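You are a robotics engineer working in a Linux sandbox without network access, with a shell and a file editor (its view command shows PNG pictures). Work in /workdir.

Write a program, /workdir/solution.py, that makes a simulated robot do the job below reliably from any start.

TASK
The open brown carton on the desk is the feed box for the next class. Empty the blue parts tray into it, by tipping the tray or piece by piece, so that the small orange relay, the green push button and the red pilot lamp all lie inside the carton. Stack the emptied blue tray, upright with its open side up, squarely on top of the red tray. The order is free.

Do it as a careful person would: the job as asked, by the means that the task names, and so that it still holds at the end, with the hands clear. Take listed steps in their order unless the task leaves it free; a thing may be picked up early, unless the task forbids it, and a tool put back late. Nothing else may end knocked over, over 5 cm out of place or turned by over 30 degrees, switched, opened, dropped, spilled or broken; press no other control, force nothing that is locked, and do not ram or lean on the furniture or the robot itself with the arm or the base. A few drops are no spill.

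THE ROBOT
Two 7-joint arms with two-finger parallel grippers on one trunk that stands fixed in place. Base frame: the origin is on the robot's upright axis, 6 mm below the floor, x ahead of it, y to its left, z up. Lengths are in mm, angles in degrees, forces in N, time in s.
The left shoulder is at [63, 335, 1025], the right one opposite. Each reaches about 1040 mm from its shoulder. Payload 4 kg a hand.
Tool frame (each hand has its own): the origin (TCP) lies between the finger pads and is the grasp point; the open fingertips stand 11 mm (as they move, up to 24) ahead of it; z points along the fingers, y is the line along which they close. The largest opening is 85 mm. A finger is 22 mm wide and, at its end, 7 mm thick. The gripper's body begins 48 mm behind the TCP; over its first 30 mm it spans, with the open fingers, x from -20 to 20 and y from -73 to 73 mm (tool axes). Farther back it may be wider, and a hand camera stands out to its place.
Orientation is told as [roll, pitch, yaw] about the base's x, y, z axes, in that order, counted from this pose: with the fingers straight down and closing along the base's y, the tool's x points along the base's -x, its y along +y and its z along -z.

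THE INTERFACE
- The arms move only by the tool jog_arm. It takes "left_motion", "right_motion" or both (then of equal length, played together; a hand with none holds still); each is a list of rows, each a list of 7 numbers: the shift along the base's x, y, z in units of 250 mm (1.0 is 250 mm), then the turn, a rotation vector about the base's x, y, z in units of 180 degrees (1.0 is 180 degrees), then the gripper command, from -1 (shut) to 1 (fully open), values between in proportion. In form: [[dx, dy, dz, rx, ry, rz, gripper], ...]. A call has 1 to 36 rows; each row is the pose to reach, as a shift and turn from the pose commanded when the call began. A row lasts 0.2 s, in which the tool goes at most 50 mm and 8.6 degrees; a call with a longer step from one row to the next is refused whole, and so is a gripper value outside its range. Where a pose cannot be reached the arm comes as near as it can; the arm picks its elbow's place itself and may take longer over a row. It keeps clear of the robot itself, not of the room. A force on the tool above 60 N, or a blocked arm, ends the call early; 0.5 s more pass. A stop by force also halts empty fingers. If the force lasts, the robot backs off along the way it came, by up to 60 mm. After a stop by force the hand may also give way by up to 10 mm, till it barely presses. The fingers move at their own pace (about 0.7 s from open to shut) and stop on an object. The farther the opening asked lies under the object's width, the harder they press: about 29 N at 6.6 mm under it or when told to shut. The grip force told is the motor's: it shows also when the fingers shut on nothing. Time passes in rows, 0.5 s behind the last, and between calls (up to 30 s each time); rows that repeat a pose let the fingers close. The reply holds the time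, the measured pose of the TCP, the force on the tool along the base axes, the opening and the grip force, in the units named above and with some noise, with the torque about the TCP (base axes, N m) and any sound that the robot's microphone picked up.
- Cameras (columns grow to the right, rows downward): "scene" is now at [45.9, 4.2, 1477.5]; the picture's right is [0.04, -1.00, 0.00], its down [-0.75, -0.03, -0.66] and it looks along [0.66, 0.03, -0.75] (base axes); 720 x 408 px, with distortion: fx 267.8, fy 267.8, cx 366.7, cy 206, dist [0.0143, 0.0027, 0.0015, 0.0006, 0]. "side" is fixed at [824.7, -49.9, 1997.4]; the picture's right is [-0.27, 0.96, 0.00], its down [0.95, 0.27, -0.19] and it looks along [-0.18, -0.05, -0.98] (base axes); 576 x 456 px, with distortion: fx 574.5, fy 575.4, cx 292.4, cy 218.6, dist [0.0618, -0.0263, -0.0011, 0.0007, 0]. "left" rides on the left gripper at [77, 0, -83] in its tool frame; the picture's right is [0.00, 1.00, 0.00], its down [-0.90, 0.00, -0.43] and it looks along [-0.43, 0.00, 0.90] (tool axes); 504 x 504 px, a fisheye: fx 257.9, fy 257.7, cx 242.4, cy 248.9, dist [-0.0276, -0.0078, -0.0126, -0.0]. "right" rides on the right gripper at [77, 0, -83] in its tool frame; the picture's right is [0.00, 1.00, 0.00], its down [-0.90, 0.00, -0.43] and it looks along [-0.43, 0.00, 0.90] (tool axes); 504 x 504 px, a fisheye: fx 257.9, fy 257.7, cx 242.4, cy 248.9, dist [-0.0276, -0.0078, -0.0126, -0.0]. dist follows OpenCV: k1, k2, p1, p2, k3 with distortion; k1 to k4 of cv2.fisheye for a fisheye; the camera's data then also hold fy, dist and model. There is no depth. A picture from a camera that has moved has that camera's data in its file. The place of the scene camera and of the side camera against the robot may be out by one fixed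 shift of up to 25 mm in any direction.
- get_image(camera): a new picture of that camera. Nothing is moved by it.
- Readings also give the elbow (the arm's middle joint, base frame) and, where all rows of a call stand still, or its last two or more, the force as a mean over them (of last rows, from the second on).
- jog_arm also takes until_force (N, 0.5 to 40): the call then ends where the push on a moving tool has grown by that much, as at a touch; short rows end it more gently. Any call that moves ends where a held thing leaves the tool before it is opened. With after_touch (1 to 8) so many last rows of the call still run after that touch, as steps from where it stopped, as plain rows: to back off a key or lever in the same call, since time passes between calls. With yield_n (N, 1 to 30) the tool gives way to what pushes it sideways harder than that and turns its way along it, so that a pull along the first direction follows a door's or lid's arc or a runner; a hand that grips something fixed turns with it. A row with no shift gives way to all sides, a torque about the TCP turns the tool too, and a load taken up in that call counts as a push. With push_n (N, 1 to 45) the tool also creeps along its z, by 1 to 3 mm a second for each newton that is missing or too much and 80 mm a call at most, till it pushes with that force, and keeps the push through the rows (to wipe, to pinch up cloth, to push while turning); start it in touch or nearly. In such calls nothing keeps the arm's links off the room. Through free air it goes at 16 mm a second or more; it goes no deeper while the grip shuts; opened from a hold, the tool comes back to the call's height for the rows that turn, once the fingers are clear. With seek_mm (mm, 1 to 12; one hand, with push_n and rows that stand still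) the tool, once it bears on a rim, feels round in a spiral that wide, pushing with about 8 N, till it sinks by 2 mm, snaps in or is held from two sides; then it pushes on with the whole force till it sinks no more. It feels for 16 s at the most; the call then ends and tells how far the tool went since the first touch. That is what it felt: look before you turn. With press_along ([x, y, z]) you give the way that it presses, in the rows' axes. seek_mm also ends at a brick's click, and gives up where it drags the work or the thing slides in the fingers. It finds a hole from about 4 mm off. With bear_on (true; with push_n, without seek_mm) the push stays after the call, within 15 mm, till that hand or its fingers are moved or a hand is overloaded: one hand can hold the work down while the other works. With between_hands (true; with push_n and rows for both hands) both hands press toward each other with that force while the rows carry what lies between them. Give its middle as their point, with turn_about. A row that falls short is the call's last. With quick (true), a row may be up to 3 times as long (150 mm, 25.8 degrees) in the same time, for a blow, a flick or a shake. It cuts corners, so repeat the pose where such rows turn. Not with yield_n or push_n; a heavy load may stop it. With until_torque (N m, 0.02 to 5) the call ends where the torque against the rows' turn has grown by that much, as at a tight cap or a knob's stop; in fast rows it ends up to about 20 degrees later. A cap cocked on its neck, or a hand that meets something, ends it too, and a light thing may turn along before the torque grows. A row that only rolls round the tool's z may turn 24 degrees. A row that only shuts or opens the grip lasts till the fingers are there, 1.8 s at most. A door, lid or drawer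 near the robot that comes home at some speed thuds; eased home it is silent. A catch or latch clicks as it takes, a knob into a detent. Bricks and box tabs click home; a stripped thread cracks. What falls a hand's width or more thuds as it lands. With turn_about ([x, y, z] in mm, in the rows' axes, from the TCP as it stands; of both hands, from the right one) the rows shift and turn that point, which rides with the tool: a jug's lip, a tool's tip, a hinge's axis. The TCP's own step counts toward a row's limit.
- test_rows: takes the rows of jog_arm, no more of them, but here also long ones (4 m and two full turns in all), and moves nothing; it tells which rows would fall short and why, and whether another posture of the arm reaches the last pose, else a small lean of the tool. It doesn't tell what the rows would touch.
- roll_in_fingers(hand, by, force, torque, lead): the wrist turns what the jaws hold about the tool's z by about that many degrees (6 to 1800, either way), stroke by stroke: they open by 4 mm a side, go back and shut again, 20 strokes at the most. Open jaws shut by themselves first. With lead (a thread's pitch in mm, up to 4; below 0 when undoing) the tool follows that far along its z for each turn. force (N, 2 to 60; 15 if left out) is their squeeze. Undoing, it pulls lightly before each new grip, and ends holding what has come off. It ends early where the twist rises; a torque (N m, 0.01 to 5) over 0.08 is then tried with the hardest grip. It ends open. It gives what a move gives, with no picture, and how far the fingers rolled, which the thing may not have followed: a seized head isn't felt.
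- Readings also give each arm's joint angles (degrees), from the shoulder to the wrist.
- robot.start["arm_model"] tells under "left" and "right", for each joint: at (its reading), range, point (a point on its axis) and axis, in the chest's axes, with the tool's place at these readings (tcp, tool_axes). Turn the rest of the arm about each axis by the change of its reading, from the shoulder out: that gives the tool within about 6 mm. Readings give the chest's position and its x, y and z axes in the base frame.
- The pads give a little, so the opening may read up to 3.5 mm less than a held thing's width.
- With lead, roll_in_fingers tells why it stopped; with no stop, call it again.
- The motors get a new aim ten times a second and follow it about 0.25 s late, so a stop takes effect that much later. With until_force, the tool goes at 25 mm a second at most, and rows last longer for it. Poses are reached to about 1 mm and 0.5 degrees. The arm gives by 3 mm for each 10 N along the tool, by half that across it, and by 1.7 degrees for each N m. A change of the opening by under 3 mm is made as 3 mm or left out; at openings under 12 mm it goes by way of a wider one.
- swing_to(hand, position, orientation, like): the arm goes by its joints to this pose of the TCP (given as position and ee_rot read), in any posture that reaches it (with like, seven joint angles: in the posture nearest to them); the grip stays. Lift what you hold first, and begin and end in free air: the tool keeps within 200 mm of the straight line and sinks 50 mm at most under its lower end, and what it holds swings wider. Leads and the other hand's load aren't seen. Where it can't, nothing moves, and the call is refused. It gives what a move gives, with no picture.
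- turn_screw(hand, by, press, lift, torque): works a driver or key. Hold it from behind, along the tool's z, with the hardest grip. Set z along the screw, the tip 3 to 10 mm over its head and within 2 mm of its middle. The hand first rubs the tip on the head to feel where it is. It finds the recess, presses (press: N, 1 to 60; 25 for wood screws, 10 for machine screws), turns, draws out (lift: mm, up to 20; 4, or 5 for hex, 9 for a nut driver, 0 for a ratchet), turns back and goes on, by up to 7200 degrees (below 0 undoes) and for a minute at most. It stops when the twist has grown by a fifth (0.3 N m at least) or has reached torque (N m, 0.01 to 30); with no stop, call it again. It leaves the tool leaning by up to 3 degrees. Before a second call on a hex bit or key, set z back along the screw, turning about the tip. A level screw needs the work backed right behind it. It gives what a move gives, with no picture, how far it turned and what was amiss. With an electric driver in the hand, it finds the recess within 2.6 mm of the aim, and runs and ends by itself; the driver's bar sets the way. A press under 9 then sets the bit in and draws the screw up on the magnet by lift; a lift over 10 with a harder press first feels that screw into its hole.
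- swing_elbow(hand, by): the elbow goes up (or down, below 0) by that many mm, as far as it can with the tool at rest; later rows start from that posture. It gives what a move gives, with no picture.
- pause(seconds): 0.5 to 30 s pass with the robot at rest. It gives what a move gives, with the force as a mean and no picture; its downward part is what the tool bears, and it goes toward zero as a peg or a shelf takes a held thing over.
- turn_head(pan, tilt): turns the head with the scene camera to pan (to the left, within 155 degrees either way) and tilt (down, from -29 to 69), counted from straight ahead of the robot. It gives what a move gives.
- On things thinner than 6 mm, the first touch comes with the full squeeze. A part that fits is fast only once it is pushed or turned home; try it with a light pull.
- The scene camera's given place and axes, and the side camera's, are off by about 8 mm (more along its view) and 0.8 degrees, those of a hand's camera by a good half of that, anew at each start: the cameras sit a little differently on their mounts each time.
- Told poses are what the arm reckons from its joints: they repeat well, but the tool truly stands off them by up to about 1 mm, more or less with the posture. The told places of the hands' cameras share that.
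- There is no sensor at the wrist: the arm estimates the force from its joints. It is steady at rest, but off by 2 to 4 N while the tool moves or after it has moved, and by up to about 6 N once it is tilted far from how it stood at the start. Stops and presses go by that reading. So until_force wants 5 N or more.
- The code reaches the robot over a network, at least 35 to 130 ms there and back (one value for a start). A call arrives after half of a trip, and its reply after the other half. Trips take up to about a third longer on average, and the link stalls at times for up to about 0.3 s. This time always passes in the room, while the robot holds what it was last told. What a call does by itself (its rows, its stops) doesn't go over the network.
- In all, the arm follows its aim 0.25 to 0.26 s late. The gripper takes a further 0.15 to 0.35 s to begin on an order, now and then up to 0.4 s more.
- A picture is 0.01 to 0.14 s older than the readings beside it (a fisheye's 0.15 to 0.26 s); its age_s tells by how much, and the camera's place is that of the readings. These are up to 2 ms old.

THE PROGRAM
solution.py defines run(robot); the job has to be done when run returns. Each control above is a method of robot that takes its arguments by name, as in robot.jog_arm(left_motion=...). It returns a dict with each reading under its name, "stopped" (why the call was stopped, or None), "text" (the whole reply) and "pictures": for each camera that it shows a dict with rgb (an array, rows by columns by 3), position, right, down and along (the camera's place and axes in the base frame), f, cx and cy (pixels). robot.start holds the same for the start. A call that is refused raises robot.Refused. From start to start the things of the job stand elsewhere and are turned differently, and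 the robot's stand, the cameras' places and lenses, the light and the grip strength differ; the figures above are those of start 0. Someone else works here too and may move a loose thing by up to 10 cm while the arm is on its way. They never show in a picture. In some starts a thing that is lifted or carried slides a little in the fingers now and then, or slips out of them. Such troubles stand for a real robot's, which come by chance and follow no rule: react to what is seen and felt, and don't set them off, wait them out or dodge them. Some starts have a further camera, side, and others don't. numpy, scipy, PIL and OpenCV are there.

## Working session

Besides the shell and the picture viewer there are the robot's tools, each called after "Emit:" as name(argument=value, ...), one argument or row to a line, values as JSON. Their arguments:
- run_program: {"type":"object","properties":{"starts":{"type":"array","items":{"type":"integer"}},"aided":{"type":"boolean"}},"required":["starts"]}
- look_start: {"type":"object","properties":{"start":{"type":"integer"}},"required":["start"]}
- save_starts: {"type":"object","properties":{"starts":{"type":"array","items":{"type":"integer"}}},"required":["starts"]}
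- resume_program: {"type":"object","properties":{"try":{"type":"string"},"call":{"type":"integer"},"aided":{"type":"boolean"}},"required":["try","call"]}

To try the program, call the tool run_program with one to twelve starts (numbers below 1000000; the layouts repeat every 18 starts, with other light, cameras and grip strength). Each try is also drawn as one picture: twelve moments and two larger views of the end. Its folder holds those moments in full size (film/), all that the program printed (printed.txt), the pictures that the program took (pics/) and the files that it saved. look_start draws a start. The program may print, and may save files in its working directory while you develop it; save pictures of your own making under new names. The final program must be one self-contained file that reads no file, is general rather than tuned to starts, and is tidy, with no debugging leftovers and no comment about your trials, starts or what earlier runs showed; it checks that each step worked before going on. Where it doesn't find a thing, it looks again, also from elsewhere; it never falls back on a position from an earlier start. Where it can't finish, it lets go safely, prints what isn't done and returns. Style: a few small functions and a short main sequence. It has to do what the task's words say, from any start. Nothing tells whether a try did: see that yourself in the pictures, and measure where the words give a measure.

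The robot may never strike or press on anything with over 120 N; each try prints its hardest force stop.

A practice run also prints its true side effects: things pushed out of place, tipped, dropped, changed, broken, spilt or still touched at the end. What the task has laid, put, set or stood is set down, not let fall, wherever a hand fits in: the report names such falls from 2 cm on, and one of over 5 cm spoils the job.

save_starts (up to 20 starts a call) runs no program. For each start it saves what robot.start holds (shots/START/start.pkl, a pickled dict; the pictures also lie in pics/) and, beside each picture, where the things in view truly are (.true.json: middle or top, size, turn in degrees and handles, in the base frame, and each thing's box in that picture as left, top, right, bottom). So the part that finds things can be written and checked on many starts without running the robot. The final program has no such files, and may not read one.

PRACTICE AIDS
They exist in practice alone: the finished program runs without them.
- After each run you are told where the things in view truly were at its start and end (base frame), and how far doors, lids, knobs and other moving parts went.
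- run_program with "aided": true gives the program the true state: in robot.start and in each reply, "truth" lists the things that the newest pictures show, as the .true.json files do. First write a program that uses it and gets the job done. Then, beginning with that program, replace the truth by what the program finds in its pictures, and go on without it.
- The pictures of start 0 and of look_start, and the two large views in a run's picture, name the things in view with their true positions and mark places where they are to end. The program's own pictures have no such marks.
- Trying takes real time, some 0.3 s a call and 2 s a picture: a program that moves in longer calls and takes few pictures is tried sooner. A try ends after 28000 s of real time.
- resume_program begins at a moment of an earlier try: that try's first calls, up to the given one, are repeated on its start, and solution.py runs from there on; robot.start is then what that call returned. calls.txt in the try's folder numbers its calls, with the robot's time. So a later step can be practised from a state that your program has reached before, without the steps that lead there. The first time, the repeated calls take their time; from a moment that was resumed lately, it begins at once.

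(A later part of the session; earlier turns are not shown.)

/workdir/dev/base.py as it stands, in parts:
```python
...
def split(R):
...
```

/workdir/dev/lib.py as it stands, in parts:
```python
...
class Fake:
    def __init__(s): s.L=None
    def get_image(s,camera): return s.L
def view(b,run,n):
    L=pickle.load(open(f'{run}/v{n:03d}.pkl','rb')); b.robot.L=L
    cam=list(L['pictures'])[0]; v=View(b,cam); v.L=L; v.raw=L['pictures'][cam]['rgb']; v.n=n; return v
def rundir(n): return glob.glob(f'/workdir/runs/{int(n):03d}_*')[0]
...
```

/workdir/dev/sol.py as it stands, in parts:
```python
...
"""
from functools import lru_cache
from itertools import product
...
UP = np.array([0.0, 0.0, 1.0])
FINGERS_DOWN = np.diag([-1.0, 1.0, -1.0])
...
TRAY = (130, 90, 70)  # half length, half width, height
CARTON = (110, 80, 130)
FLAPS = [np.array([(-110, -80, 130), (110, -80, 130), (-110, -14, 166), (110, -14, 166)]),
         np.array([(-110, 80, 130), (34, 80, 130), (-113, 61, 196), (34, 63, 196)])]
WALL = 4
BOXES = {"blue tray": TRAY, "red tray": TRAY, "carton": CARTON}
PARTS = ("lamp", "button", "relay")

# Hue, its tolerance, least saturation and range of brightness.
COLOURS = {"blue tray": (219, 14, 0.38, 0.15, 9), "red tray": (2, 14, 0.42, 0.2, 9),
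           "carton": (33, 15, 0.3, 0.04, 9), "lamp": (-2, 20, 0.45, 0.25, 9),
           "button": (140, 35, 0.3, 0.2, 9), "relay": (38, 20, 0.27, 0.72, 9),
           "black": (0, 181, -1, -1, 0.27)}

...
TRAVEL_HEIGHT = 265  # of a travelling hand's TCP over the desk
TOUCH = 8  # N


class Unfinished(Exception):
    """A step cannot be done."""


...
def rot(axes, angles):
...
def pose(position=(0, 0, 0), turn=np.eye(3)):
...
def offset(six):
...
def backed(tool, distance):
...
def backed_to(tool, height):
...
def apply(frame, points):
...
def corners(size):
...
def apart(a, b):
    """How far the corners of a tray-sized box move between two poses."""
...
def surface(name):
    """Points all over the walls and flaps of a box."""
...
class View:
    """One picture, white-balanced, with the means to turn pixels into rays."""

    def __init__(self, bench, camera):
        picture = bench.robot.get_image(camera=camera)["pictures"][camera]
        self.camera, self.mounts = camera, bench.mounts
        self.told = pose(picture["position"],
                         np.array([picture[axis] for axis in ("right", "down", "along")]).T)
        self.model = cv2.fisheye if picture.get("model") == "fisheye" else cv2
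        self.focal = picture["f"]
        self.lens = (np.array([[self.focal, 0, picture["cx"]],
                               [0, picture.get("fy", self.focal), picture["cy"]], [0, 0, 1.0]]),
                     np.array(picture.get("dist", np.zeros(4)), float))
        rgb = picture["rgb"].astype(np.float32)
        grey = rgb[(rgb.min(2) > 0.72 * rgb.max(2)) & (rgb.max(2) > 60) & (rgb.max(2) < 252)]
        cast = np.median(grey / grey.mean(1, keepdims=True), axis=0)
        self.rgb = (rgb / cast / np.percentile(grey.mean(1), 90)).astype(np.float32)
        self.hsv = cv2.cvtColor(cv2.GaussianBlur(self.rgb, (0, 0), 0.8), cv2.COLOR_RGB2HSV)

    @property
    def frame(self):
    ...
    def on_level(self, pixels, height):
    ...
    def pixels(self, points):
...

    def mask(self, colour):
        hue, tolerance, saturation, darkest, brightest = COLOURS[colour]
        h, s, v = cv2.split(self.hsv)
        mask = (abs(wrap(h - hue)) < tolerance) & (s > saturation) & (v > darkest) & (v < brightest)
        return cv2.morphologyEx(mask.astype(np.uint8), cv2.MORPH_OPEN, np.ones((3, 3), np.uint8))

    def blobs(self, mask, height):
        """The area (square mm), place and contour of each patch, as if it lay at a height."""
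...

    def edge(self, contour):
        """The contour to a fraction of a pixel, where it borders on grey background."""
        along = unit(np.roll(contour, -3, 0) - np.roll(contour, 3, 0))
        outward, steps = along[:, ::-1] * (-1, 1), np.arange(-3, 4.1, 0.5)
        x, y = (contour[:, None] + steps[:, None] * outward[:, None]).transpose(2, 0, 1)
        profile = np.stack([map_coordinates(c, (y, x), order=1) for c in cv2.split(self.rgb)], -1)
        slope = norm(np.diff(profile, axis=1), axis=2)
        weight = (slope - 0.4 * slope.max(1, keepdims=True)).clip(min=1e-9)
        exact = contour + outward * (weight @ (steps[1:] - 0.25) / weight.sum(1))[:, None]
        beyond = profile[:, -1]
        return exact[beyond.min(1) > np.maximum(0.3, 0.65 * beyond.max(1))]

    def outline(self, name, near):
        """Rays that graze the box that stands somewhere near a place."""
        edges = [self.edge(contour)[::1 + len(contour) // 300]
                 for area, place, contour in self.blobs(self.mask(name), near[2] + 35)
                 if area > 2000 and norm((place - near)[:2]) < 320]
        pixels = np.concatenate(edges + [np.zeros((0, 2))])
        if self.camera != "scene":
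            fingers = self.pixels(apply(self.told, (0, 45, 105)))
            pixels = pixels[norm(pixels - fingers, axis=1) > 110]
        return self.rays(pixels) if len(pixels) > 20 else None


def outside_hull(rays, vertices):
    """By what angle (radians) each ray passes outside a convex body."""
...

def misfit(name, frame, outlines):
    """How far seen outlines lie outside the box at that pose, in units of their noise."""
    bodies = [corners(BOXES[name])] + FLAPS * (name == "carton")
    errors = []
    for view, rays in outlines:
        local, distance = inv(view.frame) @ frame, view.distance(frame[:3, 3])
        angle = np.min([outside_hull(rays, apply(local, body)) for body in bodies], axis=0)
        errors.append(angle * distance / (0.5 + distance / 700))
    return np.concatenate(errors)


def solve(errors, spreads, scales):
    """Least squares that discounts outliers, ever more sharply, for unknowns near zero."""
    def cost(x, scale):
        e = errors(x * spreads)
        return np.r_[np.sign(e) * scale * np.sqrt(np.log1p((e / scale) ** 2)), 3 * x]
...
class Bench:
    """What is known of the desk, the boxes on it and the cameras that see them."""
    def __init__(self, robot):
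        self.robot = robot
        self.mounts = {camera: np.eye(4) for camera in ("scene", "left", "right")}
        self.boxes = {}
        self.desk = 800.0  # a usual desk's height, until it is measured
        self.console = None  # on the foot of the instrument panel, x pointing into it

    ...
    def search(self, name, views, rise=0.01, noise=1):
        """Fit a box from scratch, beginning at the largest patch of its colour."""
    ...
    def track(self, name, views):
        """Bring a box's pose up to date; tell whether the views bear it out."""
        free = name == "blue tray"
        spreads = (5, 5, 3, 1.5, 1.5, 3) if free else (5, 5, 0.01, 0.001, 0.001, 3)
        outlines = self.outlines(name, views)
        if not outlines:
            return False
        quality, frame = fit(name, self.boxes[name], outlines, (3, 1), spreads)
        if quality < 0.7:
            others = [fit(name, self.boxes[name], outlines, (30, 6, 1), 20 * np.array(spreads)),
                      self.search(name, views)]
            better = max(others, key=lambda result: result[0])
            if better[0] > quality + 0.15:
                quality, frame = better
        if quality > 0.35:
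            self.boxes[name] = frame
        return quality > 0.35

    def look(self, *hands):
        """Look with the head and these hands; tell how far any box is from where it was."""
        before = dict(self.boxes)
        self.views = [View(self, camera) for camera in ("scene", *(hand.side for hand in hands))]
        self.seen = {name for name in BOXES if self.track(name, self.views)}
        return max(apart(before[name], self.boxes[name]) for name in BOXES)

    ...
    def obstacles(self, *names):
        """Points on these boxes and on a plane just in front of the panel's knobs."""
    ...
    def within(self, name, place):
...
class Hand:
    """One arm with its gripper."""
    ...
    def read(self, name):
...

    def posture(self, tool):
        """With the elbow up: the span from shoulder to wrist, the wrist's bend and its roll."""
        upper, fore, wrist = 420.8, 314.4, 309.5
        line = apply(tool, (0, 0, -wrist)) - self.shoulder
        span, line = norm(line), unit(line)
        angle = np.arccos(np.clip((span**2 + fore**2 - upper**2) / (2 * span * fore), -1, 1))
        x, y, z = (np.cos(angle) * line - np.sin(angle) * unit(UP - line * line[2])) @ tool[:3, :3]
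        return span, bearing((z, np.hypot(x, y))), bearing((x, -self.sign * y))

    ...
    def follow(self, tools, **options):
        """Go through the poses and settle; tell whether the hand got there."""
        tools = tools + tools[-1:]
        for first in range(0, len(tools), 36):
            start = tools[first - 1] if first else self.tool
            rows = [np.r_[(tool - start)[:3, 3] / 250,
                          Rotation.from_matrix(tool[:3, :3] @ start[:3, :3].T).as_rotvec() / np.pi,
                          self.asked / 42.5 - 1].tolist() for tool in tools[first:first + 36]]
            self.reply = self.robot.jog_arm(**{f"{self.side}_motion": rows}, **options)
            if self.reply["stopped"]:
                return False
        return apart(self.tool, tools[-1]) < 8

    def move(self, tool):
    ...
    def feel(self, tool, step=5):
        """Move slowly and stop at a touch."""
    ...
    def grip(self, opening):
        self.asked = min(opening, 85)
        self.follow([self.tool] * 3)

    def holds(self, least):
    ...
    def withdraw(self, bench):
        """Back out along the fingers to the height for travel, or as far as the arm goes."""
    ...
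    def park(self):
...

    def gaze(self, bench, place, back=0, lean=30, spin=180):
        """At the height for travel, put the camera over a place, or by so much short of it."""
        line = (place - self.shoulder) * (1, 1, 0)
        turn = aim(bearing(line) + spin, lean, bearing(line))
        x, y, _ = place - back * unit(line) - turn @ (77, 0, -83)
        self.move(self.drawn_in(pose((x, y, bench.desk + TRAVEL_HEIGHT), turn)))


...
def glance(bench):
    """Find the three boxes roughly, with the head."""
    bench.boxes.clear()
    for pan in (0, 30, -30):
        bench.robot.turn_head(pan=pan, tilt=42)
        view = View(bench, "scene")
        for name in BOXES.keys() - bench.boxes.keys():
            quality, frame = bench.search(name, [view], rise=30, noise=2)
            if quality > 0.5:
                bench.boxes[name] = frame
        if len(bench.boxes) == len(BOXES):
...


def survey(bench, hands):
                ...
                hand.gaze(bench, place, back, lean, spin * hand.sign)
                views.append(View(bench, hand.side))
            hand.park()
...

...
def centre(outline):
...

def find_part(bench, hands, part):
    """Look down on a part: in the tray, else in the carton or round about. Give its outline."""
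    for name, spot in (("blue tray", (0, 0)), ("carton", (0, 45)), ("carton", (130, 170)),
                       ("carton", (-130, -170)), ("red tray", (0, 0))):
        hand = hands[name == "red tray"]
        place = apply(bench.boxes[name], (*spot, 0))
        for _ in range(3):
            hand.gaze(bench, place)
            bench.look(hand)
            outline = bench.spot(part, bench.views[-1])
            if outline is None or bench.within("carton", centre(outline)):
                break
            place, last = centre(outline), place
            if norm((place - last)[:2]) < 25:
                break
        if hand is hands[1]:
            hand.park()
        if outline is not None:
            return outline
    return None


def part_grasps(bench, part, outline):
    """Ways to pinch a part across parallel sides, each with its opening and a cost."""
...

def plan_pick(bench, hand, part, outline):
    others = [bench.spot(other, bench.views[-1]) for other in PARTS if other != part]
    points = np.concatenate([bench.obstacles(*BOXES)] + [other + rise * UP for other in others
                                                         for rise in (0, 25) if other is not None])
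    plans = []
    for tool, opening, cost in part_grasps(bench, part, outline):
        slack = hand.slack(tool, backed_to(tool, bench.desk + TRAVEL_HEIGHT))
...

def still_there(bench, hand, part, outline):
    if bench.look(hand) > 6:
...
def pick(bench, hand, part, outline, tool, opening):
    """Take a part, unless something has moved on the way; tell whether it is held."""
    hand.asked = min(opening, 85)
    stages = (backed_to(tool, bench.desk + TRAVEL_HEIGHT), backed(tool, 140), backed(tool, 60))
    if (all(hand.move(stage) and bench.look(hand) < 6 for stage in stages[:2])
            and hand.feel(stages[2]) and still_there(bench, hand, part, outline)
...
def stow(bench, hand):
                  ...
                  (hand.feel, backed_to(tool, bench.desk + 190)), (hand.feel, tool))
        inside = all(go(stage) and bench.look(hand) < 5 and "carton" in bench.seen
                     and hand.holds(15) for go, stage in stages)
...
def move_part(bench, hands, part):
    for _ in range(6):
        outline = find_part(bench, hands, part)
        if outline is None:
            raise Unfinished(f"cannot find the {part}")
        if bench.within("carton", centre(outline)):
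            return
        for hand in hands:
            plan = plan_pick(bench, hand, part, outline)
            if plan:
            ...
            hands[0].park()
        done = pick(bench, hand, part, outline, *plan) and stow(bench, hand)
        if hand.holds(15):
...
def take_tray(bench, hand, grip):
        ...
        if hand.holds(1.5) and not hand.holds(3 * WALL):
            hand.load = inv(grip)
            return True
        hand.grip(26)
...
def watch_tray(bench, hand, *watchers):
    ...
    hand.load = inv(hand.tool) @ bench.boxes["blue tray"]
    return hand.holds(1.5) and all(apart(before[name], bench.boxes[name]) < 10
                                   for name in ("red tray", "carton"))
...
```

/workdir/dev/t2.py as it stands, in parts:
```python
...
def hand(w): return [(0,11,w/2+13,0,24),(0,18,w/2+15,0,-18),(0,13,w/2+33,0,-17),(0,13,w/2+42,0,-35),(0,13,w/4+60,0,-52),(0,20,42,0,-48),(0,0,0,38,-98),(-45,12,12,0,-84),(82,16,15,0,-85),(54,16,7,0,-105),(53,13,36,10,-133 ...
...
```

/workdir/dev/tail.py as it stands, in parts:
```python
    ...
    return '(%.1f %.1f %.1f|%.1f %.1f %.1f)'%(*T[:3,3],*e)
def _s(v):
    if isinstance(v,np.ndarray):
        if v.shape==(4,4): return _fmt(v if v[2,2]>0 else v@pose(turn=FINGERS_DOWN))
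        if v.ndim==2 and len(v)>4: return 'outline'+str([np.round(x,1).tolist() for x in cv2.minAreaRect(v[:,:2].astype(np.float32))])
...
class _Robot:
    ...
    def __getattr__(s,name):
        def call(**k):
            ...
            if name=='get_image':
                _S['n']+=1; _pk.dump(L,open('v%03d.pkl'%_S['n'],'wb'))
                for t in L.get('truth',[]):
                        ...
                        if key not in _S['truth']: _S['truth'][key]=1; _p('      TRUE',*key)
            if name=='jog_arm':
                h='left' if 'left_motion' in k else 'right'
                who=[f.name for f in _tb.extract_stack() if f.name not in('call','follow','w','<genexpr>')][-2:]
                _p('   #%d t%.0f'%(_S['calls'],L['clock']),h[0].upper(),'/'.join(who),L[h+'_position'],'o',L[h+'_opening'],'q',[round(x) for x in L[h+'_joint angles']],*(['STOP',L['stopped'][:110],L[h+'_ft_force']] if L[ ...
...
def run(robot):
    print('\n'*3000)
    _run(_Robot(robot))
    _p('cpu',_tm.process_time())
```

View /workdir/pics/e1.png

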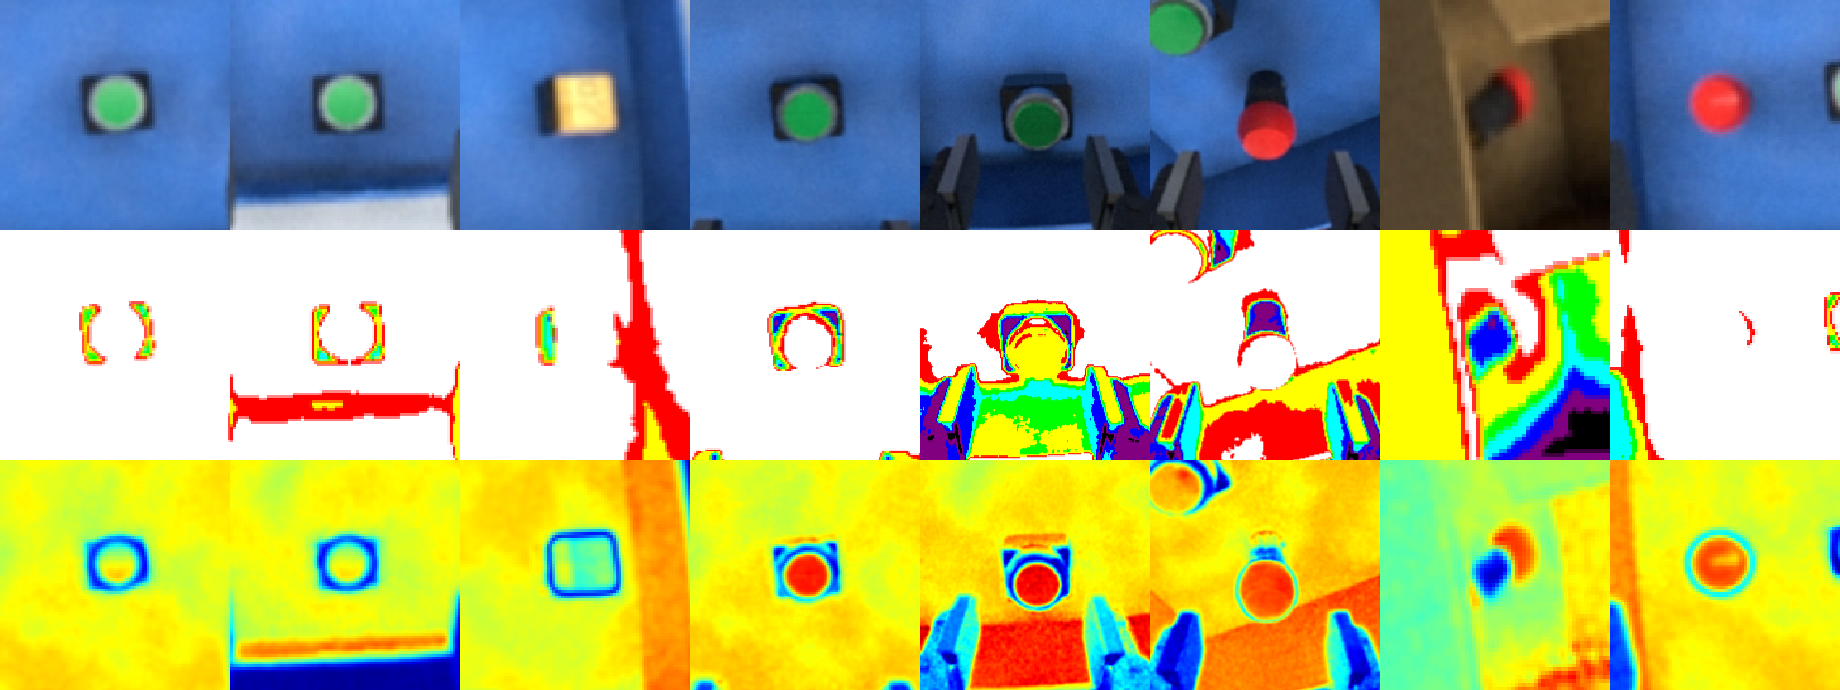

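```bash
cd /workdir/dev; cp sol.py sol_v1.py; cat > ed.py <<'E'
import re
def load(): return open('/workdir/dev/sol.py').read()
def sub(s,a,b):
    assert s.count(a)==1,(s.count(a),a); return s.replace(a,b)
def func(s,name,new):
    m=re.search(r'^( *)def '+name+r'\(',s,re.M); assert m,name
    ind=len(m.group(1)); lines=s[m.start():].split('\n'); k=1
    while k<len(lines) and (not lines[k].strip() or len(lines[k])-len(lines[k].lstrip())>ind): k+=1
    while not lines[k-1].strip(): k-=1
    rest='\n'.join(lines[k:])
    if not new: return s[:m.start()]+rest.lstrip('\n')
    return s[:m.start()]+new.strip('\n')+'\n'+rest
def save(s): open('/workdir/dev/sol.py','w').write(s)
E
cat > e1.py <<'E'
from ed import *
s=load()
s=sub(s,''', "relay": (38, 20, 0.27, 0.72, 9),
           "black": (0, 181, -1, -1, 0.27)}''',''', "relay": (38, 20, 0.27, 0.72, 9)}''')
s=s.replace(', 9), ','), ').replace(', 9),\n','),\n').replace('0.72, 9)}','0.72)}')
s=sub(s,"least saturation and range of brightness.","least saturation and least brightness.")
s=sub(s,"saturation, darkest, brightest = COL","saturation, brightness = COL")
s=sub(s,"(v > darkest) & (v < brightest)","(v > brightness)")
s=sub(s,"WALL = 4\n","WALL = 4\nBEVEL = (0.7, 0.7, 1.3)  # a tray's rounded edges make it look smaller by so much\n")
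s=sub(s,"TOUCH = 8  # N\n","MOVED = 12  # a box seen this far from its last place has been moved\nTOUCH = 8  # N\n")
s=func(s,'misfit','''
def misfit(name, frame, outlines):
    """How far seen outlines lie outside the box at that pose, in units of their noise."""
    box = corners(CARTON if name == "carton" else np.subtract(TRAY, BEVEL))
    errors = []
    for view, rays in outlines:
        local, distance = inv(view.frame) @ frame, view.distance(frame[:3, 3])
        if name == "carton":
            angle = np.min([outside_hull(rays, apply(local, body)) for body in (box, *FLAPS)], axis=0)
        else:  # a glossy wall seen edge-on mirrors the desk, which leaves the rim as the outline
            whole, rim = (outside_hull(rays, apply(local, body)) for body in (box, box[1::2]))
            angle = np.where(abs(rim) < abs(whole), rim, whole)
        errors.append(angle * distance / (0.5 + distance / 700))
    return np.concatenate(errors)
''')
s=sub(s,'''        self.console = None  # on''','''        self.handled = False  # whether the blue tray may have left the desk
        self.console = None  # on''')
s=sub(s,'free = name == "blue tray"\n','free = name == "blue tray" and self.handled\n')
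s=sub(s,"            hand.load = inv(grip)\n","            hand.load, bench.handled = inv(grip), True\n")
s=func(s,'spot','''
    def head(self, part, view):
        """The pixel at the middle of a part's coloured head."""
        heads = [(self.within("blue tray", place), area, *contour.mean(0))
                 for area, place, contour in view.blobs(view.mask(part), self.desk + 20)
                 if 100 < area < 2500 and -480 < apply(inv(self.console), place)[0] < -5
                 and abs(place[1]) < 800 and not self.within("red tray", place)]
        return np.array(max(heads)[2:]) if heads else None

    def spot(self, part, view):
        """The outline of a part, with its black body, as points at its middle's height."""
        head, level = self.head(part, view), self.desk + 20
        if head is None:
            return None
        place, colour = view.on_level(head, level)[0], view.mask(part)
        radius = round(45 * view.focal / view.distance(place))
        around = cv2.circle(np.zeros_like(colour), head.round().astype(int), radius, 1, -1)
        ground = view.rgb @ (-1, 0, 1) if self.within("blue tray", place) else view.rgb.min(2)
        whole = (colour | (ground < 0.45 * np.median(ground[around > 0]))) & around
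        for operation in (cv2.MORPH_CLOSE, cv2.MORPH_OPEN):
            whole = cv2.morphologyEx(whole, operation, np.ones((3, 3), np.uint8))
        contour = max((blob[2] for blob in view.blobs(whole, level)),
                      key=lambda contour: cv2.pointPolygonTest(contour, head, True))
        return view.on_level(contour, level)
''')
s=func(s,'still_there','''
def still_there(bench, hand, part, before):
    """Whether the lines of sight to a part, now and in an earlier view, meet at a part's height."""
    if bench.look(hand) > MOVED or bench.head(part, bench.views[-1]) is None:
        return False
    heights = bench.desk + np.arange(12, 50)[:, None]
    then, now = (view.on_level(bench.head(part, view), heights) for view in (before, bench.views[-1]))
    return norm(then - now, axis=1).min() < 8
''')
s=func(s,'pick','''
def pick(bench, hand, part, tool, opening):
    """Take a part, unless something has moved on the way; tell whether it is held."""
    hand.asked, before = min(opening, 85), bench.views[-1]
    stages = (backed_to(tool, bench.desk + TRAVEL_HEIGHT), backed(tool, 140), backed(tool, 60))
    if (all(hand.move(stage) and bench.look(hand) < MOVED for stage in stages[:2])
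            and hand.feel(stages[2]) and still_there(bench, hand, part, before)
            and (hand.feel(tool) or apart(hand.tool, tool) < 6)):
        hand.grip(0)
        if not hand.holds(15):
            hand.grip(opening)
    hand.withdraw(bench)
    return hand.holds(15)
''')
s=sub(s,"pick(bench, hand, part, outline, *plan)","pick(bench, hand, part, *plan)")
s=s.replace("bench.look(hand) < 6","bench.look(hand) < MOVED").replace("bench.look(hand) < 5","bench.look(hand) < MOVED").replace("bench.boxes[name]) < 10","bench.boxes[name]) < MOVED")
s=sub(s,"tools = tools + tools[-1:]\n","tools = tools + tools[-1:] * 3\n")
s=sub(s,"self.follow([self.tool] * 3)","self.follow([self.tool])")
save(s)
t=open('tail.py').read().replace("    print('\\n'*3000)\n","")
open('tail.py','w').write(t)
E
python e1.py; sed -n 24,36p sol.py; cat > sp2.py <<'E'
from lib import *
run=rundir(9); b=Bench(Fake()); b.desk=816.
b.boxes={'blue tray':pose((752,189,816),rot('z',84)),'carton':pose((704,-119,816),rot('z',92)),'red tray':pose((708,-448,816),rot('z',2))}
b.console=pose((962.7,-101.2,816),rot('z',-6)); b.mounts['left']=offset(np.array((0,3.5,-4.4,-.29,-.24,-.13)))
for n in (11,13,15,17,19,21,29,41,45,51,57):
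    v=view(b,run,n); out=[]
    for p in PARTS:
        o=b.spot(p,v); out.append(None if o is None else [np.round(x).tolist() for x in cv2.minAreaRect(o[:,:2].astype(np.float32))])
    print(n,*out)
E
python sp2.py; cat sol.py tail.py > ../solution.py
```

```text
BEVEL = (0.7, 0.7, 1.3)  # a tray's rounded edges make it look smaller by so much
BOXES = {"blue tray": TRAY, "red tray": TRAY, "carton": CARTON}
PARTS = ("lamp", "button", "relay")

# Hue, its tolerance, least saturation and least brightness.
COLOURS = {"blue tray": (219, 14, 0.38, 0.15), "red tray": (2, 14, 0.42, 0.2),
           "carton": (33, 15, 0.3, 0.04), "lamp": (-2, 20, 0.45, 0.25),
           "button": (140, 35, 0.3, 0.2), "relay": (38, 20, 0.27, 0.72)}

CARRY_HEIGHT = 225  # of a carried tray's bottom over the desk
TRAVEL_HEIGHT = 265  # of a travelling hand's TCP over the desk
MOVED = 12  # a box seen this far from its last place has been moved
TOUCH = 8  # N
11 [[760.0, 264.0], [33.0, 31.0], 79.0] [[753.0, 190.0], [36.0, 29.0], 84.0] [[744.0, 100.0], [40.0, 31.0], 79.0]
13 [[760.0, 259.0], [32.0, 30.0], 85.0] [[753.0, 188.0], [38.0, 28.0], 85.0] [[744.0, 100.0], [43.0, 31.0], 84.0]
15 [[765.0, 265.0], [48.0, 33.0], 76.0] [[756.0, 190.0], [41.0, 35.0], 83.0] [[743.0, 99.0], [39.0, 34.0], 84.0]
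17 [[765.0, 266.0], [57.0, 32.0], 57.0] [[756.0, 190.0], [41.0, 39.0], 82.0] [[742.0, 100.0], [39.0, 35.0], 85.0]
19 [[768.0, 270.0], [71.0, 35.0], 58.0] [[758.0, 191.0], [40.0, 49.0], 88.0] [[763.0, 29.0], [78.0, 191.0], 26.0]
21 [[750.0, 274.0], [43.0, 61.0], 61.0] [[753.0, 189.0], [36.0, 29.0], 79.0] [[744.0, 100.0], [40.0, 31.0], 79.0]
29 [[757.0, 256.0], [34.0, 33.0], 55.0] [[760.0, 159.0], [103.0, 55.0], 80.0] None
41 [[884.0, 463.0], [68.0, 44.0], 86.0] [[753.0, 189.0], [36.0, 29.0], 79.0] [[732.0, 104.0], [43.0, 63.0], 71.0]
45 [[693.0, -178.0], [25.0, 22.0], 84.0] [[751.0, 189.0], [37.0, 33.0], 84.0] [[745.0, 100.0], [43.0, 33.0], 82.0]
51 [[696.0, -165.0], [41.0, 25.0], 83.0] [[712.0, 227.0], [34.0, 29.0], 81.0] [[744.0, 100.0], [41.0, 32.0], 83.0]
57 None [[704.0, 228.0], [38.0, 37.0], 84.0] [[744.0, 102.0], [49.0, 30.0], 85.0]
```

```bash
cd /workdir/dev; cat > e2.py <<'E'
from ed import *
s=load()
s=sub(s,'''    def mask(self, colour):''','''    def cover(self, points):
        """A mask of what the points span in the picture."""
        hull = cv2.convexHull(self.pixels(points).round().astype(np.int32))
        return cv2.fillConvexPoly(np.zeros(self.rgb.shape[:2], np.uint8), hull, 1)

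    def mask(self, colour):''')
s=func(s,'head','''
    def ground(self, view, pixel):
        """The box into which a pixel looks, or the desk, and a mask of all that shows of it."""
        free = np.ones(view.rgb.shape[:2], np.uint8)
        for name in ("carton", "blue tray", "red tray"):
            walls = apply(self.boxes[name], surface(name))
            mouth = view.cover(walls[surface(name)[:, 2] > BOXES[name][2] - WALL]) & free
            if mouth[pixel[1], pixel[0]]:
                return name, mouth
            free &= cv2.erode(1 - view.cover(walls), None, iterations=3)
        return "desk", free
''')
s=func(s,'spot','''
    def spot(self, part, view):
        """The likeliest sighting of a part in a view, if there is any."""
        level, sightings = self.desk + 20, []
        for area, place, contour in view.blobs(view.mask(part), level):
            if 100 < area < 2500 and -480 < apply(inv(self.console), place)[0] < -5:
                head = contour.mean(0).round().astype(int)
                ground, region = self.ground(view, head)
                radius = round(55 * view.focal / view.distance(place))
                outline = view.on_level(view.figure(contour, radius, region, ground), level)
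                middle, sizes, angle = cv2.minAreaRect(outline[:, :2].astype(np.float32))
                if ground in ("blue tray", "carton") or 24 < min(sizes) <= max(sizes) < 62:
                    sightings.append(Sighting(ground, area, view, head, outline,
                                              np.r_[middle, level], sizes, angle))
        return max(sightings, key=lambda one: (one.ground == "blue tray", one.area), default=None)
''')
s=sub(s,'''    def edge(self, contour):''','''    def figure(self, head, radius, region, ground):
        """The contour of a coloured head together with the dark body that adjoins it."""
        middle = head.mean(0)
        around = cv2.circle(np.zeros_like(region), middle.round().astype(int), radius, 1, -1)
        red, _, blue = cv2.split(self.rgb)
        likeness = {"blue tray": blue - red, "desk": self.rgb.min(2)}.get(ground, red - blue)
        body = around & region & (likeness < 0.45 * np.percentile(likeness[around > 0], 65))
        whole = cv2.morphologyEx(body, cv2.MORPH_CLOSE, None, iterations=1 + (ground == "desk"))
        whole = cv2.fillPoly(cv2.morphologyEx(whole, cv2.MORPH_OPEN, None), [head], 1)
        return max(cv2.findContours(whole, cv2.RETR_EXTERNAL, cv2.CHAIN_APPROX_NONE)[0],
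                   key=lambda contour: cv2.pointPolygonTest(contour, middle, True))

    def edge(self, contour):''')
s=sub(s,"cv2.MORPH_OPEN, np.ones((3, 3), np.uint8))","cv2.MORPH_OPEN, None)")
s=sub(s,"from functools","from collections import namedtuple\nfrom functools")
s=sub(s,'''

class Unfinished''','''
Sighting = namedtuple("Sighting", "ground area view head outline place sizes angle")


class Unfinished''')
s=func(s,'centre','')
s=func(s,'find_part','''
def find_part(bench, hands, part):
    """Look straight down on a part: in the tray, else in the carton or round about."""
    for name, spot in (("blue tray", (0, 0)), ("carton", (0, 45)), ("carton", (130, 170)),
                       ("carton", (-130, -170)), ("red tray", (0, 0))):
        hand = hands[name == "red tray"]
        place = apply(bench.boxes[name], (*spot, 0))
        for _ in range(3):
            hand.gaze(bench, place)
            bench.look(hand)
            found = bench.spot(part, bench.views[-1])
            if not found or found.ground == "carton" or norm((found.place - place)[:2]) < 25:
                break
            place = found.place
        if hand is hands[1]:
            hand.park()
        if found:
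            return found
    raise Unfinished(f"cannot find the {part}")
''')
s=func(s,'part_grasps','''
def part_grasps(bench, part, found):
    """Ways to pinch a part across parallel sides, each with its opening and a cost."""
    standing_lamp = part == "lamp" and max(found.sizes) < 42
    floor = bench.desk + WALL * (found.ground != "desk")
    place = np.r_[found.place[:2], floor + (31 if standing_lamp else 15)]
    for turn, pitch, roll in product(range(0, 360, 30 if standing_lamp else 90),
                                     range(-45, 46, 9), range(-18, 19, 6)):
        width = found.sizes[turn % 180 == 0]
        opening = width + 20
        tool = backed(pose(place, rot("xyz", (roll, pitch, found.angle + turn)) @ FINGERS_DOWN), 10)
        lowest = apply(tool, corners((11, opening / 2 + 7, 24)))[:, 2].min()
        tool = backed_to(tool, tool[2, 3] + floor + 4 - lowest)
        yield tool, opening, 0.25 * abs(pitch) + 0.9 * abs(roll) + 0.5 * width
''')
s=sub(s,"def plan_pick(bench, hand, part, outline):","def plan_pick(bench, hand, part, found):")
s=sub(s,'''[bench.spot(other, bench.views[-1]) for other in PARTS if other != part]
    points = np.concatenate([bench.obstacles(*BOXES)] + [other + rise * UP for other in others
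                                                         for rise in (0, 25) if other is not None])''','''[bench.spot(other, found.view) for other in PARTS if other != part]
    points = np.concatenate([other.outline + rise * UP for other in others if other
                             for rise in (0, 25)] + [bench.obstacles(*BOXES)])''')
s=sub(s,"in part_grasps(bench, part, outline):","in part_grasps(bench, part, found):")
s=func(s,'still_there','''
def still_there(bench, hand, part, found):
    """Whether the lines of sight to a part, now and when it was found, meet at a part's height."""
    again = bench.look(hand) < MOVED and bench.spot(part, bench.views[-1])
    if not again:
        return False
    heights = bench.desk + np.arange(12, 50)[:, None]
    then, now = (one.view.on_level(one.head, heights) for one in (found, again))
    return norm(then - now, axis=1).min() < 8
''')
s=sub(s,"def pick(bench, hand, part, tool, opening)","def pick(bench, hand, part, found, tool, opening)")
s=sub(s,"hand.asked, before = min(opening, 85), bench.views[-1]","hand.asked = min(opening, 85)")
s=sub(s,"part, before)","part, found)")
s=sub(s,'''        outline = find_part(bench, hands, part)
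        if outline is None:
            raise Unfinished(f"cannot find the {part}")
        if bench.within("carton", centre(outline)):''','''        found = find_part(bench, hands, part)
        if found.ground == "carton":''')
s=sub(s,"plan = plan_pick(bench, hand, part, outline)","plan = plan_pick(bench, hand, part, found)")
s=sub(s,"pick(bench, hand, part, *plan)","pick(bench, hand, part, found, *plan)")
s=func(s,'within','')
save(s)
t=open('tail.py').read().replace("def _s(v):\n","def _s(v):\n    if isinstance(v,Sighting): return 'S(%s a%.0f %s %s %.0f)'%(v.ground,v.area,v.place[:2].round(1),np.round(v.sizes),v.angle)\n")
open('tail.py','w').write(t)
E
python e2.py; sed -i 's/out.append(None if o is None.*/out.append(o and (o.ground,round(o.area),o.place[:2].round().tolist(),np.round(o.sizes).tolist(),round(o.angle)))/' sp2.py; python sp2.py;  cat sol.py tail.py > ../solution.py
```

```text
11 ('blue tray', 624, [760.0, 263.0], [35.0, 31.0], 79) ('blue tray', 399, [753.0, 190.0], [36.0, 29.0], 83) ('blue tray', 771, [744.0, 100.0], [42.0, 32.0], 84)
13 ('blue tray', 603, [759.0, 259.0], [32.0, 32.0], 85) ('blue tray', 440, [753.0, 188.0], [38.0, 28.0], 85) ('blue tray', 687, [744.0, 100.0], [43.0, 32.0], 84)
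15 ('blue tray', 700, [765.0, 265.0], [49.0, 33.0], 72) ('blue tray', 475, [755.0, 189.0], [42.0, 36.0], 82) ('blue tray', 762, [742.0, 96.0], [46.0, 35.0], 86)
17 ('blue tray', 753, [764.0, 267.0], [57.0, 33.0], 55) ('blue tray', 494, [756.0, 190.0], [42.0, 41.0], 85) ('blue tray', 733, [742.0, 99.0], [41.0, 35.0], 83)
19 ('blue tray', 834, [768.0, 270.0], [71.0, 35.0], 58) ('blue tray', 531, [758.0, 191.0], [41.0, 49.0], 88) ('blue tray', 593, [743.0, 103.0], [44.0, 35.0], 83)
21 ('blue tray', 543, [746.0, 280.0], [52.0, 72.0], 65) ('blue tray', 413, [753.0, 190.0], [36.0, 30.0], 84) ('blue tray', 767, [745.0, 100.0], [41.0, 31.0], 79)
29 ('blue tray', 703, [757.0, 256.0], [34.0, 33.0], 55) ('blue tray', 315, [754.0, 153.0], [135.0, 84.0], 55) None
41 ('carton', 1888, [638.0, -429.0], [45.0, 129.0], 76) ('blue tray', 413, [753.0, 189.0], [37.0, 30.0], 85) ('blue tray', 795, [726.0, 106.0], [49.0, 71.0], 80)
45 ('carton', 245, [693.0, -178.0], [25.0, 22.0], 84) ('blue tray', 525, [751.0, 189.0], [37.0, 33.0], 86) ('blue tray', 801, [744.0, 101.0], [44.0, 33.0], 83)
51 ('carton', 417, [695.0, -156.0], [28.0, 60.0], 7) ('blue tray', 395, [712.0, 227.0], [34.0, 29.0], 81) ('blue tray', 746, [744.0, 99.0], [44.0, 32.0], 83)
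57 None ('blue tray', 515, [703.0, 228.0], [39.0, 42.0], 84) ('blue tray', 646, [744.0, 101.0], [50.0, 31.0], 85)
```

```bash
cd /workdir/dev; cat > e3.py <<'E'
from ed import *
s=load()
s=sub(s,'''    def __init__(self, bench, camera):
        picture''','''    def __init__(self, bench, hand=None):
        camera = hand.side if hand else "scene"
        picture''')
s=sub(s,'''cv2.COLOR_RGB2HSV)
''','''cv2.COLOR_RGB2HSV)
        self.fingers = hand.fingers() if hand else []
''')
s=sub(s,'''    def mask(self, colour):''','''    def unhidden(self):
        """A mask of all that the hand's own fingers do not hide."""
        hidden = sum(map(self.cover, self.fingers), np.zeros(self.rgb.shape[:2], np.uint8))
        return cv2.erode((hidden == 0).astype(np.uint8), None, iterations=8)

    def mask(self, colour):''')
s=sub(s,'''        if self.camera != "scene":
            fingers = self.pixels(apply(self.told, (0, 45, 105)))
            pixels = pixels[norm(pixels - fingers, axis=1) > 110]
''','''        pixels = pixels[map_coordinates(self.unhidden(), pixels.T[::-1], order=0) > 0]
''')
s=sub(s,"        free = np.ones(view.rgb.shape[:2], np.uint8)\n","        free = view.unhidden()\n")
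s=sub(s,'''            mouth = view.cover(walls[surface(name)[:, 2] > BOXES[name][2] - WALL]) & free''','''            mouth = view.cover(walls[abs(surface(name)[:, 2] - BOXES[name][2]) < WALL]) & free''')
s=sub(s,'''[View(self, camera) for camera in ("scene", *(hand.side for hand in hands))]''','''[View(self, hand) for hand in (None, *hands)]''')
s=s.replace('View(bench, "scene")','View(bench)').replace('View(bench, hand.side)','View(bench, hand)')
s=sub(s,'''    def posture(self, tool):''','''    def fingers(self):
        """For each finger, points that span it and its links."""
        half = self.read("opening") / 2
        edge = np.array([(11, half, 24), (11, half + 9, 24), (18, half, -20), (18, half + 35, -17),
                         (20, half / 2, -70), (20, half + 40, -50), (20, 75, -90)])
        return [apply(self.tool, np.r_[edge * (1, side, 1), edge * (-1, side, 1)]) for side in (1, -1)]

    def posture(self, tool):''')
s=sub(s,'''        line = (place - self.shoulder) * (1, 1, 0)
        turn = aim''','''        self.asked, line = 85, (place - self.shoulder) * (1, 1, 0)
        turn = aim''')
save(s)
t=open('tail.py').read().replace("_S['n']+=1; _pk.dump(L,","_S['n']+=1; _pk.dump(dict(L,last=_S.get('last')),").replace("            if name=='jog_arm':\n","            if name=='jog_arm':\n                _S['last']=L\n")
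open('tail.py','w').write(t)
l=open('lib.py').read().replace("v=View(b,cam);","v=View(b,fakehand(cam,L));").replace("def view(",'''CAM=pose((77,0,-83),Rotation.from_matrix(np.array([[0,1,0],[-.9,0,-.43],[-.43,0,.9]]).T).as_matrix())
def fakehand(cam,L):
    if cam=='scene': return None
    r=Fake(); r.start=L.get('last')
    if r.start is None:
        p=L['pictures'][cam]; T=pose(p['position'],np.array([p[a] for a in('right','down','along')]).T)@inv(CAM)
        r.start={cam+'_position':T[:3,3],cam+'_ee_rot':Rotation.from_matrix(T[:3,:3]@FINGERS_DOWN).as_euler('xyz',degrees=True),cam+'_opening':48}
    return Hand(r,cam)
def view(''')
open('lib.py','w').write(l)
E
python e3.py; python sp2.py; cat sol.py tail.py > ../solution.py
```

```text
11 ('desk', 624, [760.0, 264.0], [29.0, 25.0], 79) ('blue tray', 399, [753.0, 190.0], [36.0, 29.0], 83) ('desk', 771, [744.0, 98.0], [30.0, 27.0], 85)
13 ('blue tray', 603, [759.0, 259.0], [32.0, 32.0], 85) None ('blue tray', 687, [744.0, 100.0], [43.0, 32.0], 84)
15 ('blue tray', 700, [765.0, 265.0], [49.0, 33.0], 72) ('blue tray', 475, [755.0, 189.0], [42.0, 36.0], 82) ('blue tray', 762, [742.0, 96.0], [46.0, 35.0], 86)
17 ('blue tray', 753, [764.0, 267.0], [57.0, 33.0], 55) ('blue tray', 494, [756.0, 190.0], [42.0, 41.0], 85) ('blue tray', 733, [742.0, 99.0], [41.0, 35.0], 83)
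19 ('blue tray', 834, [768.0, 270.0], [71.0, 35.0], 58) ('blue tray', 531, [758.0, 191.0], [41.0, 49.0], 88) ('blue tray', 593, [743.0, 103.0], [44.0, 35.0], 83)
21 None ('blue tray', 413, [753.0, 190.0], [36.0, 30.0], 84) ('desk', 767, [744.0, 98.0], [31.0, 27.0], 85)
29 ('blue tray', 703, [757.0, 256.0], [34.0, 33.0], 55) None None
41 None ('blue tray', 413, [753.0, 189.0], [37.0, 30.0], 85) ('desk', 795, [744.0, 98.0], [31.0, 28.0], 83)
45 ('carton', 245, [693.0, -178.0], [25.0, 22.0], 84) ('blue tray', 525, [751.0, 189.0], [37.0, 33.0], 86) ('blue tray', 801, [744.0, 101.0], [44.0, 33.0], 83)
51 ('carton', 417, [695.0, -156.0], [28.0, 60.0], 7) ('blue tray', 395, [712.0, 227.0], [34.0, 29.0], 81) ('blue tray', 746, [744.0, 99.0], [44.0, 32.0], 83)
57 None ('blue tray', 515, [703.0, 228.0], [39.0, 42.0], 84) ('blue tray', 646, [744.0, 101.0], [50.0, 31.0], 85)
```

```bash
cd /workdir/dev; cat > e4.py <<'E'
from ed import *
s=load()
s=sub(s,"        free = view.unhidden()\n","        free = np.ones(view.rgb.shape[:2], np.uint8)\n")
s=sub(s,"""        around = cv2.circle(np.zeros_like(region), middle.round().astype(int), radius, 1, -1)
""","""        around = cv2.circle(np.zeros_like(region), middle.round().astype(int), radius, 1, -1)
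        region = region & self.unhidden()
""")
s=sub(s,"lean=30, spin=180","lean=20, spin=180")
save(s)
E
python e4.py; python sp2.py; cat sol.py tail.py > ../solution.py
```

```text
11 ('blue tray', 624, [760.0, 264.0], [29.0, 25.0], 79) ('blue tray', 399, [753.0, 190.0], [36.0, 29.0], 83) ('blue tray', 771, [745.0, 100.0], [41.0, 30.0], 85)
13 ('blue tray', 603, [759.0, 259.0], [32.0, 32.0], 85) ('blue tray', 440, [752.0, 182.0], [22.0, 22.0], 84) ('blue tray', 687, [744.0, 100.0], [43.0, 32.0], 84)
15 ('blue tray', 700, [765.0, 265.0], [49.0, 33.0], 72) ('blue tray', 475, [755.0, 189.0], [42.0, 36.0], 82) ('blue tray', 762, [742.0, 96.0], [46.0, 35.0], 86)
17 ('blue tray', 753, [764.0, 267.0], [57.0, 33.0], 55) ('blue tray', 494, [756.0, 190.0], [42.0, 41.0], 85) ('blue tray', 733, [742.0, 99.0], [41.0, 35.0], 83)
19 ('blue tray', 834, [768.0, 270.0], [71.0, 35.0], 58) ('blue tray', 531, [758.0, 191.0], [41.0, 49.0], 88) ('blue tray', 593, [743.0, 103.0], [44.0, 35.0], 83)
21 ('blue tray', 543, [762.0, 263.0], [29.0, 23.0], 60) ('blue tray', 413, [753.0, 190.0], [36.0, 30.0], 84) ('blue tray', 767, [745.0, 100.0], [41.0, 29.0], 83)
29 ('blue tray', 703, [757.0, 256.0], [34.0, 33.0], 55) ('blue tray', 315, [743.0, 175.0], [27.0, 17.0], 70) None
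41 None ('blue tray', 413, [753.0, 189.0], [37.0, 30.0], 85) ('blue tray', 795, [745.0, 98.0], [39.0, 31.0], 89)
45 ('carton', 245, [693.0, -178.0], [25.0, 22.0], 84) ('blue tray', 525, [751.0, 189.0], [37.0, 33.0], 86) ('blue tray', 801, [744.0, 101.0], [44.0, 33.0], 83)
51 ('carton', 417, [695.0, -156.0], [28.0, 60.0], 7) ('blue tray', 395, [712.0, 227.0], [34.0, 29.0], 81) ('blue tray', 746, [744.0, 99.0], [44.0, 32.0], 83)
57 None ('blue tray', 515, [703.0, 228.0], [39.0, 42.0], 84) ('blue tray', 646, [744.0, 101.0], [50.0, 31.0], 85)
```

Emit:
run_program(
  starts=[0,1,2],
  aided=true,
)

```text
start 0: the program ran to its end; ended at 317 s after 164 calls; force stops 0; side effects: none; picture: runs/010_start0/film.png
truly, at the start (base frame, mm): relay middle [744.0, 101.0, 831.0], turned -6.0 degrees; open carton middle [704.0, -119.0, 914.0], turned 92.0 degrees; spare button middle [752.0, 189.0, 841.0], turned -6.0 degrees; pilot lamp middle [759.0, 258.0, 843.0], turned -6.0 degrees; parts tray middle [752.0, 189.0, 851.0], turned 84.0 degrees; parts tray middle [708.0, -448.0, 851.0], turned -178.0 degrees
truly, at the end (base frame, mm): relay middle [690.0, -126.0, 831.0], turned -76.0 degrees; open carton middle [704.0, -119.0, 914.0], turned 92.0 degrees; spare button middle [654.0, -52.0, 845.0], turned -157.0 degrees; pilot lamp middle [650.0, -175.0, 834.0], turned 6.0 degrees; parts tray middle [709.0, -447.0, 921.0], turned 2.0 degrees; parts tray middle [708.0, -448.0, 851.0], turned -178.0 degrees
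truly, parts that move: second clamp meter jaw trigger turns from 0 (shut) to 28 (open) degrees: -0 at the start, -0 to -0 on the way, -0 at the end; clamp meter second range knob turns from 0 (shut) to 150 (open) degrees: 0 at the start, 0 to 0 on the way, 0 at the end; second power console voltage knob turns from 0 (shut) to 228 (open) degrees: -0 at the start, -0 to -0 on the way, -0 at the end; second logic module first input switch turns from -7 (shut) to 7 (open) degrees: -7 at the start, -7 to -7 on the way, -7 at the end; second logic module second input switch turns from -7 (shut) to 7 (open) degrees: -7 at the start, -7 to -7 on the way, -7 at the end; second power console start button slides from 0 (shut) to 3 (open) mm: -0 at the start, -0 to -0 on the way, -0 at the end; second logic module gate knob turns from 0 (shut) to 100 (open) degrees: -0 at the start, -0 to -0 on the way, -0 at the end; second signal generator power switch turns from -7 (shut) to 7 (open) degrees: -7 at the start, -7 to -7 on the way, -7 at the end
Done: the parts lie in the carton and the blue tray is on the red one.

start 1: the program ran to its end; ended at 300 s after 152 calls; force stops 0; side effects: none; picture: runs/010_start1/film.png
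truly, at the start (base frame, mm): relay middle [687.0, 116.0, 825.0], turned -6.0 degrees; open carton middle [689.0, -63.0, 908.0], turned -17.0 degrees; spare button middle [697.0, 204.0, 835.0], turned -6.0 degrees; pilot lamp middle [704.0, 273.0, 838.0], turned -6.0 degrees; parts tray middle [697.0, 204.0, 845.0], turned 84.0 degrees; parts tray middle [614.0, -449.0, 845.0], turned 91.0 degrees
truly, at the end (base frame, mm): relay middle [758.0, -73.0, 832.0], turned -19.0 degrees; open carton middle [689.0, -63.0, 908.0], turned -17.0 degrees; spare button middle [730.0, -102.0, 832.0], turned 135.0 degrees; pilot lamp middle [782.0, -27.0, 828.0], turned -112.0 degrees; parts tray middle [614.0, -451.0, 915.0], turned 91.0 degrees; parts tray middle [614.0, -449.0, 845.0], turned 91.0 degrees; second clamp meter jaw trigger middle [697.0, 461.0, 827.0], turned to -0.0 degrees (shut 0.0, open 28.0); clamp meter second range knob middle [751.0, 480.0, 855.0], turned to 0.0 degrees (shut 0.0, open 150.0)
truly, parts that move: second clamp meter jaw trigger turns from 0 (shut) to 28 (open) degrees: -0 at the start, -0 to -0 on the way, -0 at the end; clamp meter second range knob turns from 0 (shut) to 150 (open) degrees: 0 at the start, 0 to 0 on the way, 0 at the end; second power console voltage knob turns from 0 (shut) to 228 (open) degrees: -0 at the start, -0 to -0 on the way, -0 at the end; second desk left drawer slides from 0 (shut) to 320 (open) mm: 0 at the start, 0 to 0 on the way, 0 at the end; second logic module gate knob turns from 0 (shut) to 100 (open) degrees: -0 at the start, -0 to -0 on the way, -0 at the end; second logic module second input switch turns from -7 (shut) to 7 (open) degrees: -7 at the start, -7 to -7 on the way, -7 at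 the end; second logic module first input switch turns from -7 (shut) to 7 (open) degrees: -7 at the start, -7 to -7 on the way, -7 at the end; second resistance box hundreds knob turns from 0 (shut) to 270 (open) degrees: 270 at the start, 270 to 270 on the way, 270 at the end
Done: the parts lie in the carton and the blue tray is on the red one.

start 2: the program ran to its end; ended at 358 s after 202 calls; force stops 0; side effects: none; picture: runs/010_start2/film.png
truly, at the start (base frame, mm): relay middle [656.0, 266.0, 829.0], turned 5.0 degrees; open carton middle [695.0, 40.0, 912.0], turned -110.0 degrees; spare button middle [648.0, 354.0, 839.0], turned 5.0 degrees; pilot lamp middle [642.0, 424.0, 842.0], turned 5.0 degrees; parts tray middle [648.0, 354.0, 849.0], turned 95.0 degrees; parts tray middle [714.0, -318.0, 849.0], turned -22.0 degrees
truly, at the end (base frame, mm): relay middle [761.0, 51.0, 836.0], turned -121.0 degrees; open carton middle [696.0, 40.0, 912.0], turned -110.0 degrees; spare button middle [668.0, 113.0, 836.0], turned 18.0 degrees; pilot lamp middle [721.0, 60.0, 842.0], turned 101.0 degrees; parts tray middle [716.0, -319.0, 919.0], turned -22.0 degrees; parts tray middle [714.0, -318.0, 849.0], turned -22.0 degrees; second clamp meter jaw trigger middle [598.0, 606.0, 831.0], turned to -0.0 degrees (shut 0.0, open 28.0); clamp meter second range knob middle [647.0, 635.0, 859.0], turned to 0.0 degrees (shut 0.0, open 150.0); clamp meter middle [645.0, 635.0, 831.0], turned 95.0 degrees
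truly, parts that move: second clamp meter jaw trigger turns from 0 (shut) to 28 (open) degrees: -0 at the start, -0 to -0 on the way, -0 at the end; clamp meter second range knob turns from 0 (shut) to 150 (open) degrees: 0 at the start, 0 to 0 on the way, 0 at the end; second power console voltage knob turns from 0 (shut) to 228 (open) degrees: -0 at the start, -0 to -0 on the way, -0 at the end; second logic module first input switch turns from -7 (shut) to 7 (open) degrees: -7 at the start, -7 to -7 on the way, -7 at the end; second logic module second input switch turns from -7 (shut) to 7 (open) degrees: -7 at the start, -7 to -7 on the way, -7 at the end; second logic module gate knob turns from 0 (shut) to 100 (open) degrees: -0 at the start, -0 to -0 on the way, -0 at the end; second power console start button slides from 0 (shut) to 3 (open) mm: -0 at the start, -0 to -0 on the way, -0 at the end; second signal generator power switch turns from -7 (shut) to 7 (open) degrees: -7 at the start, -7 to -7 on the way, -7 at the end
Done: the parts lie in the carton and the blue tray is on the red one.
```

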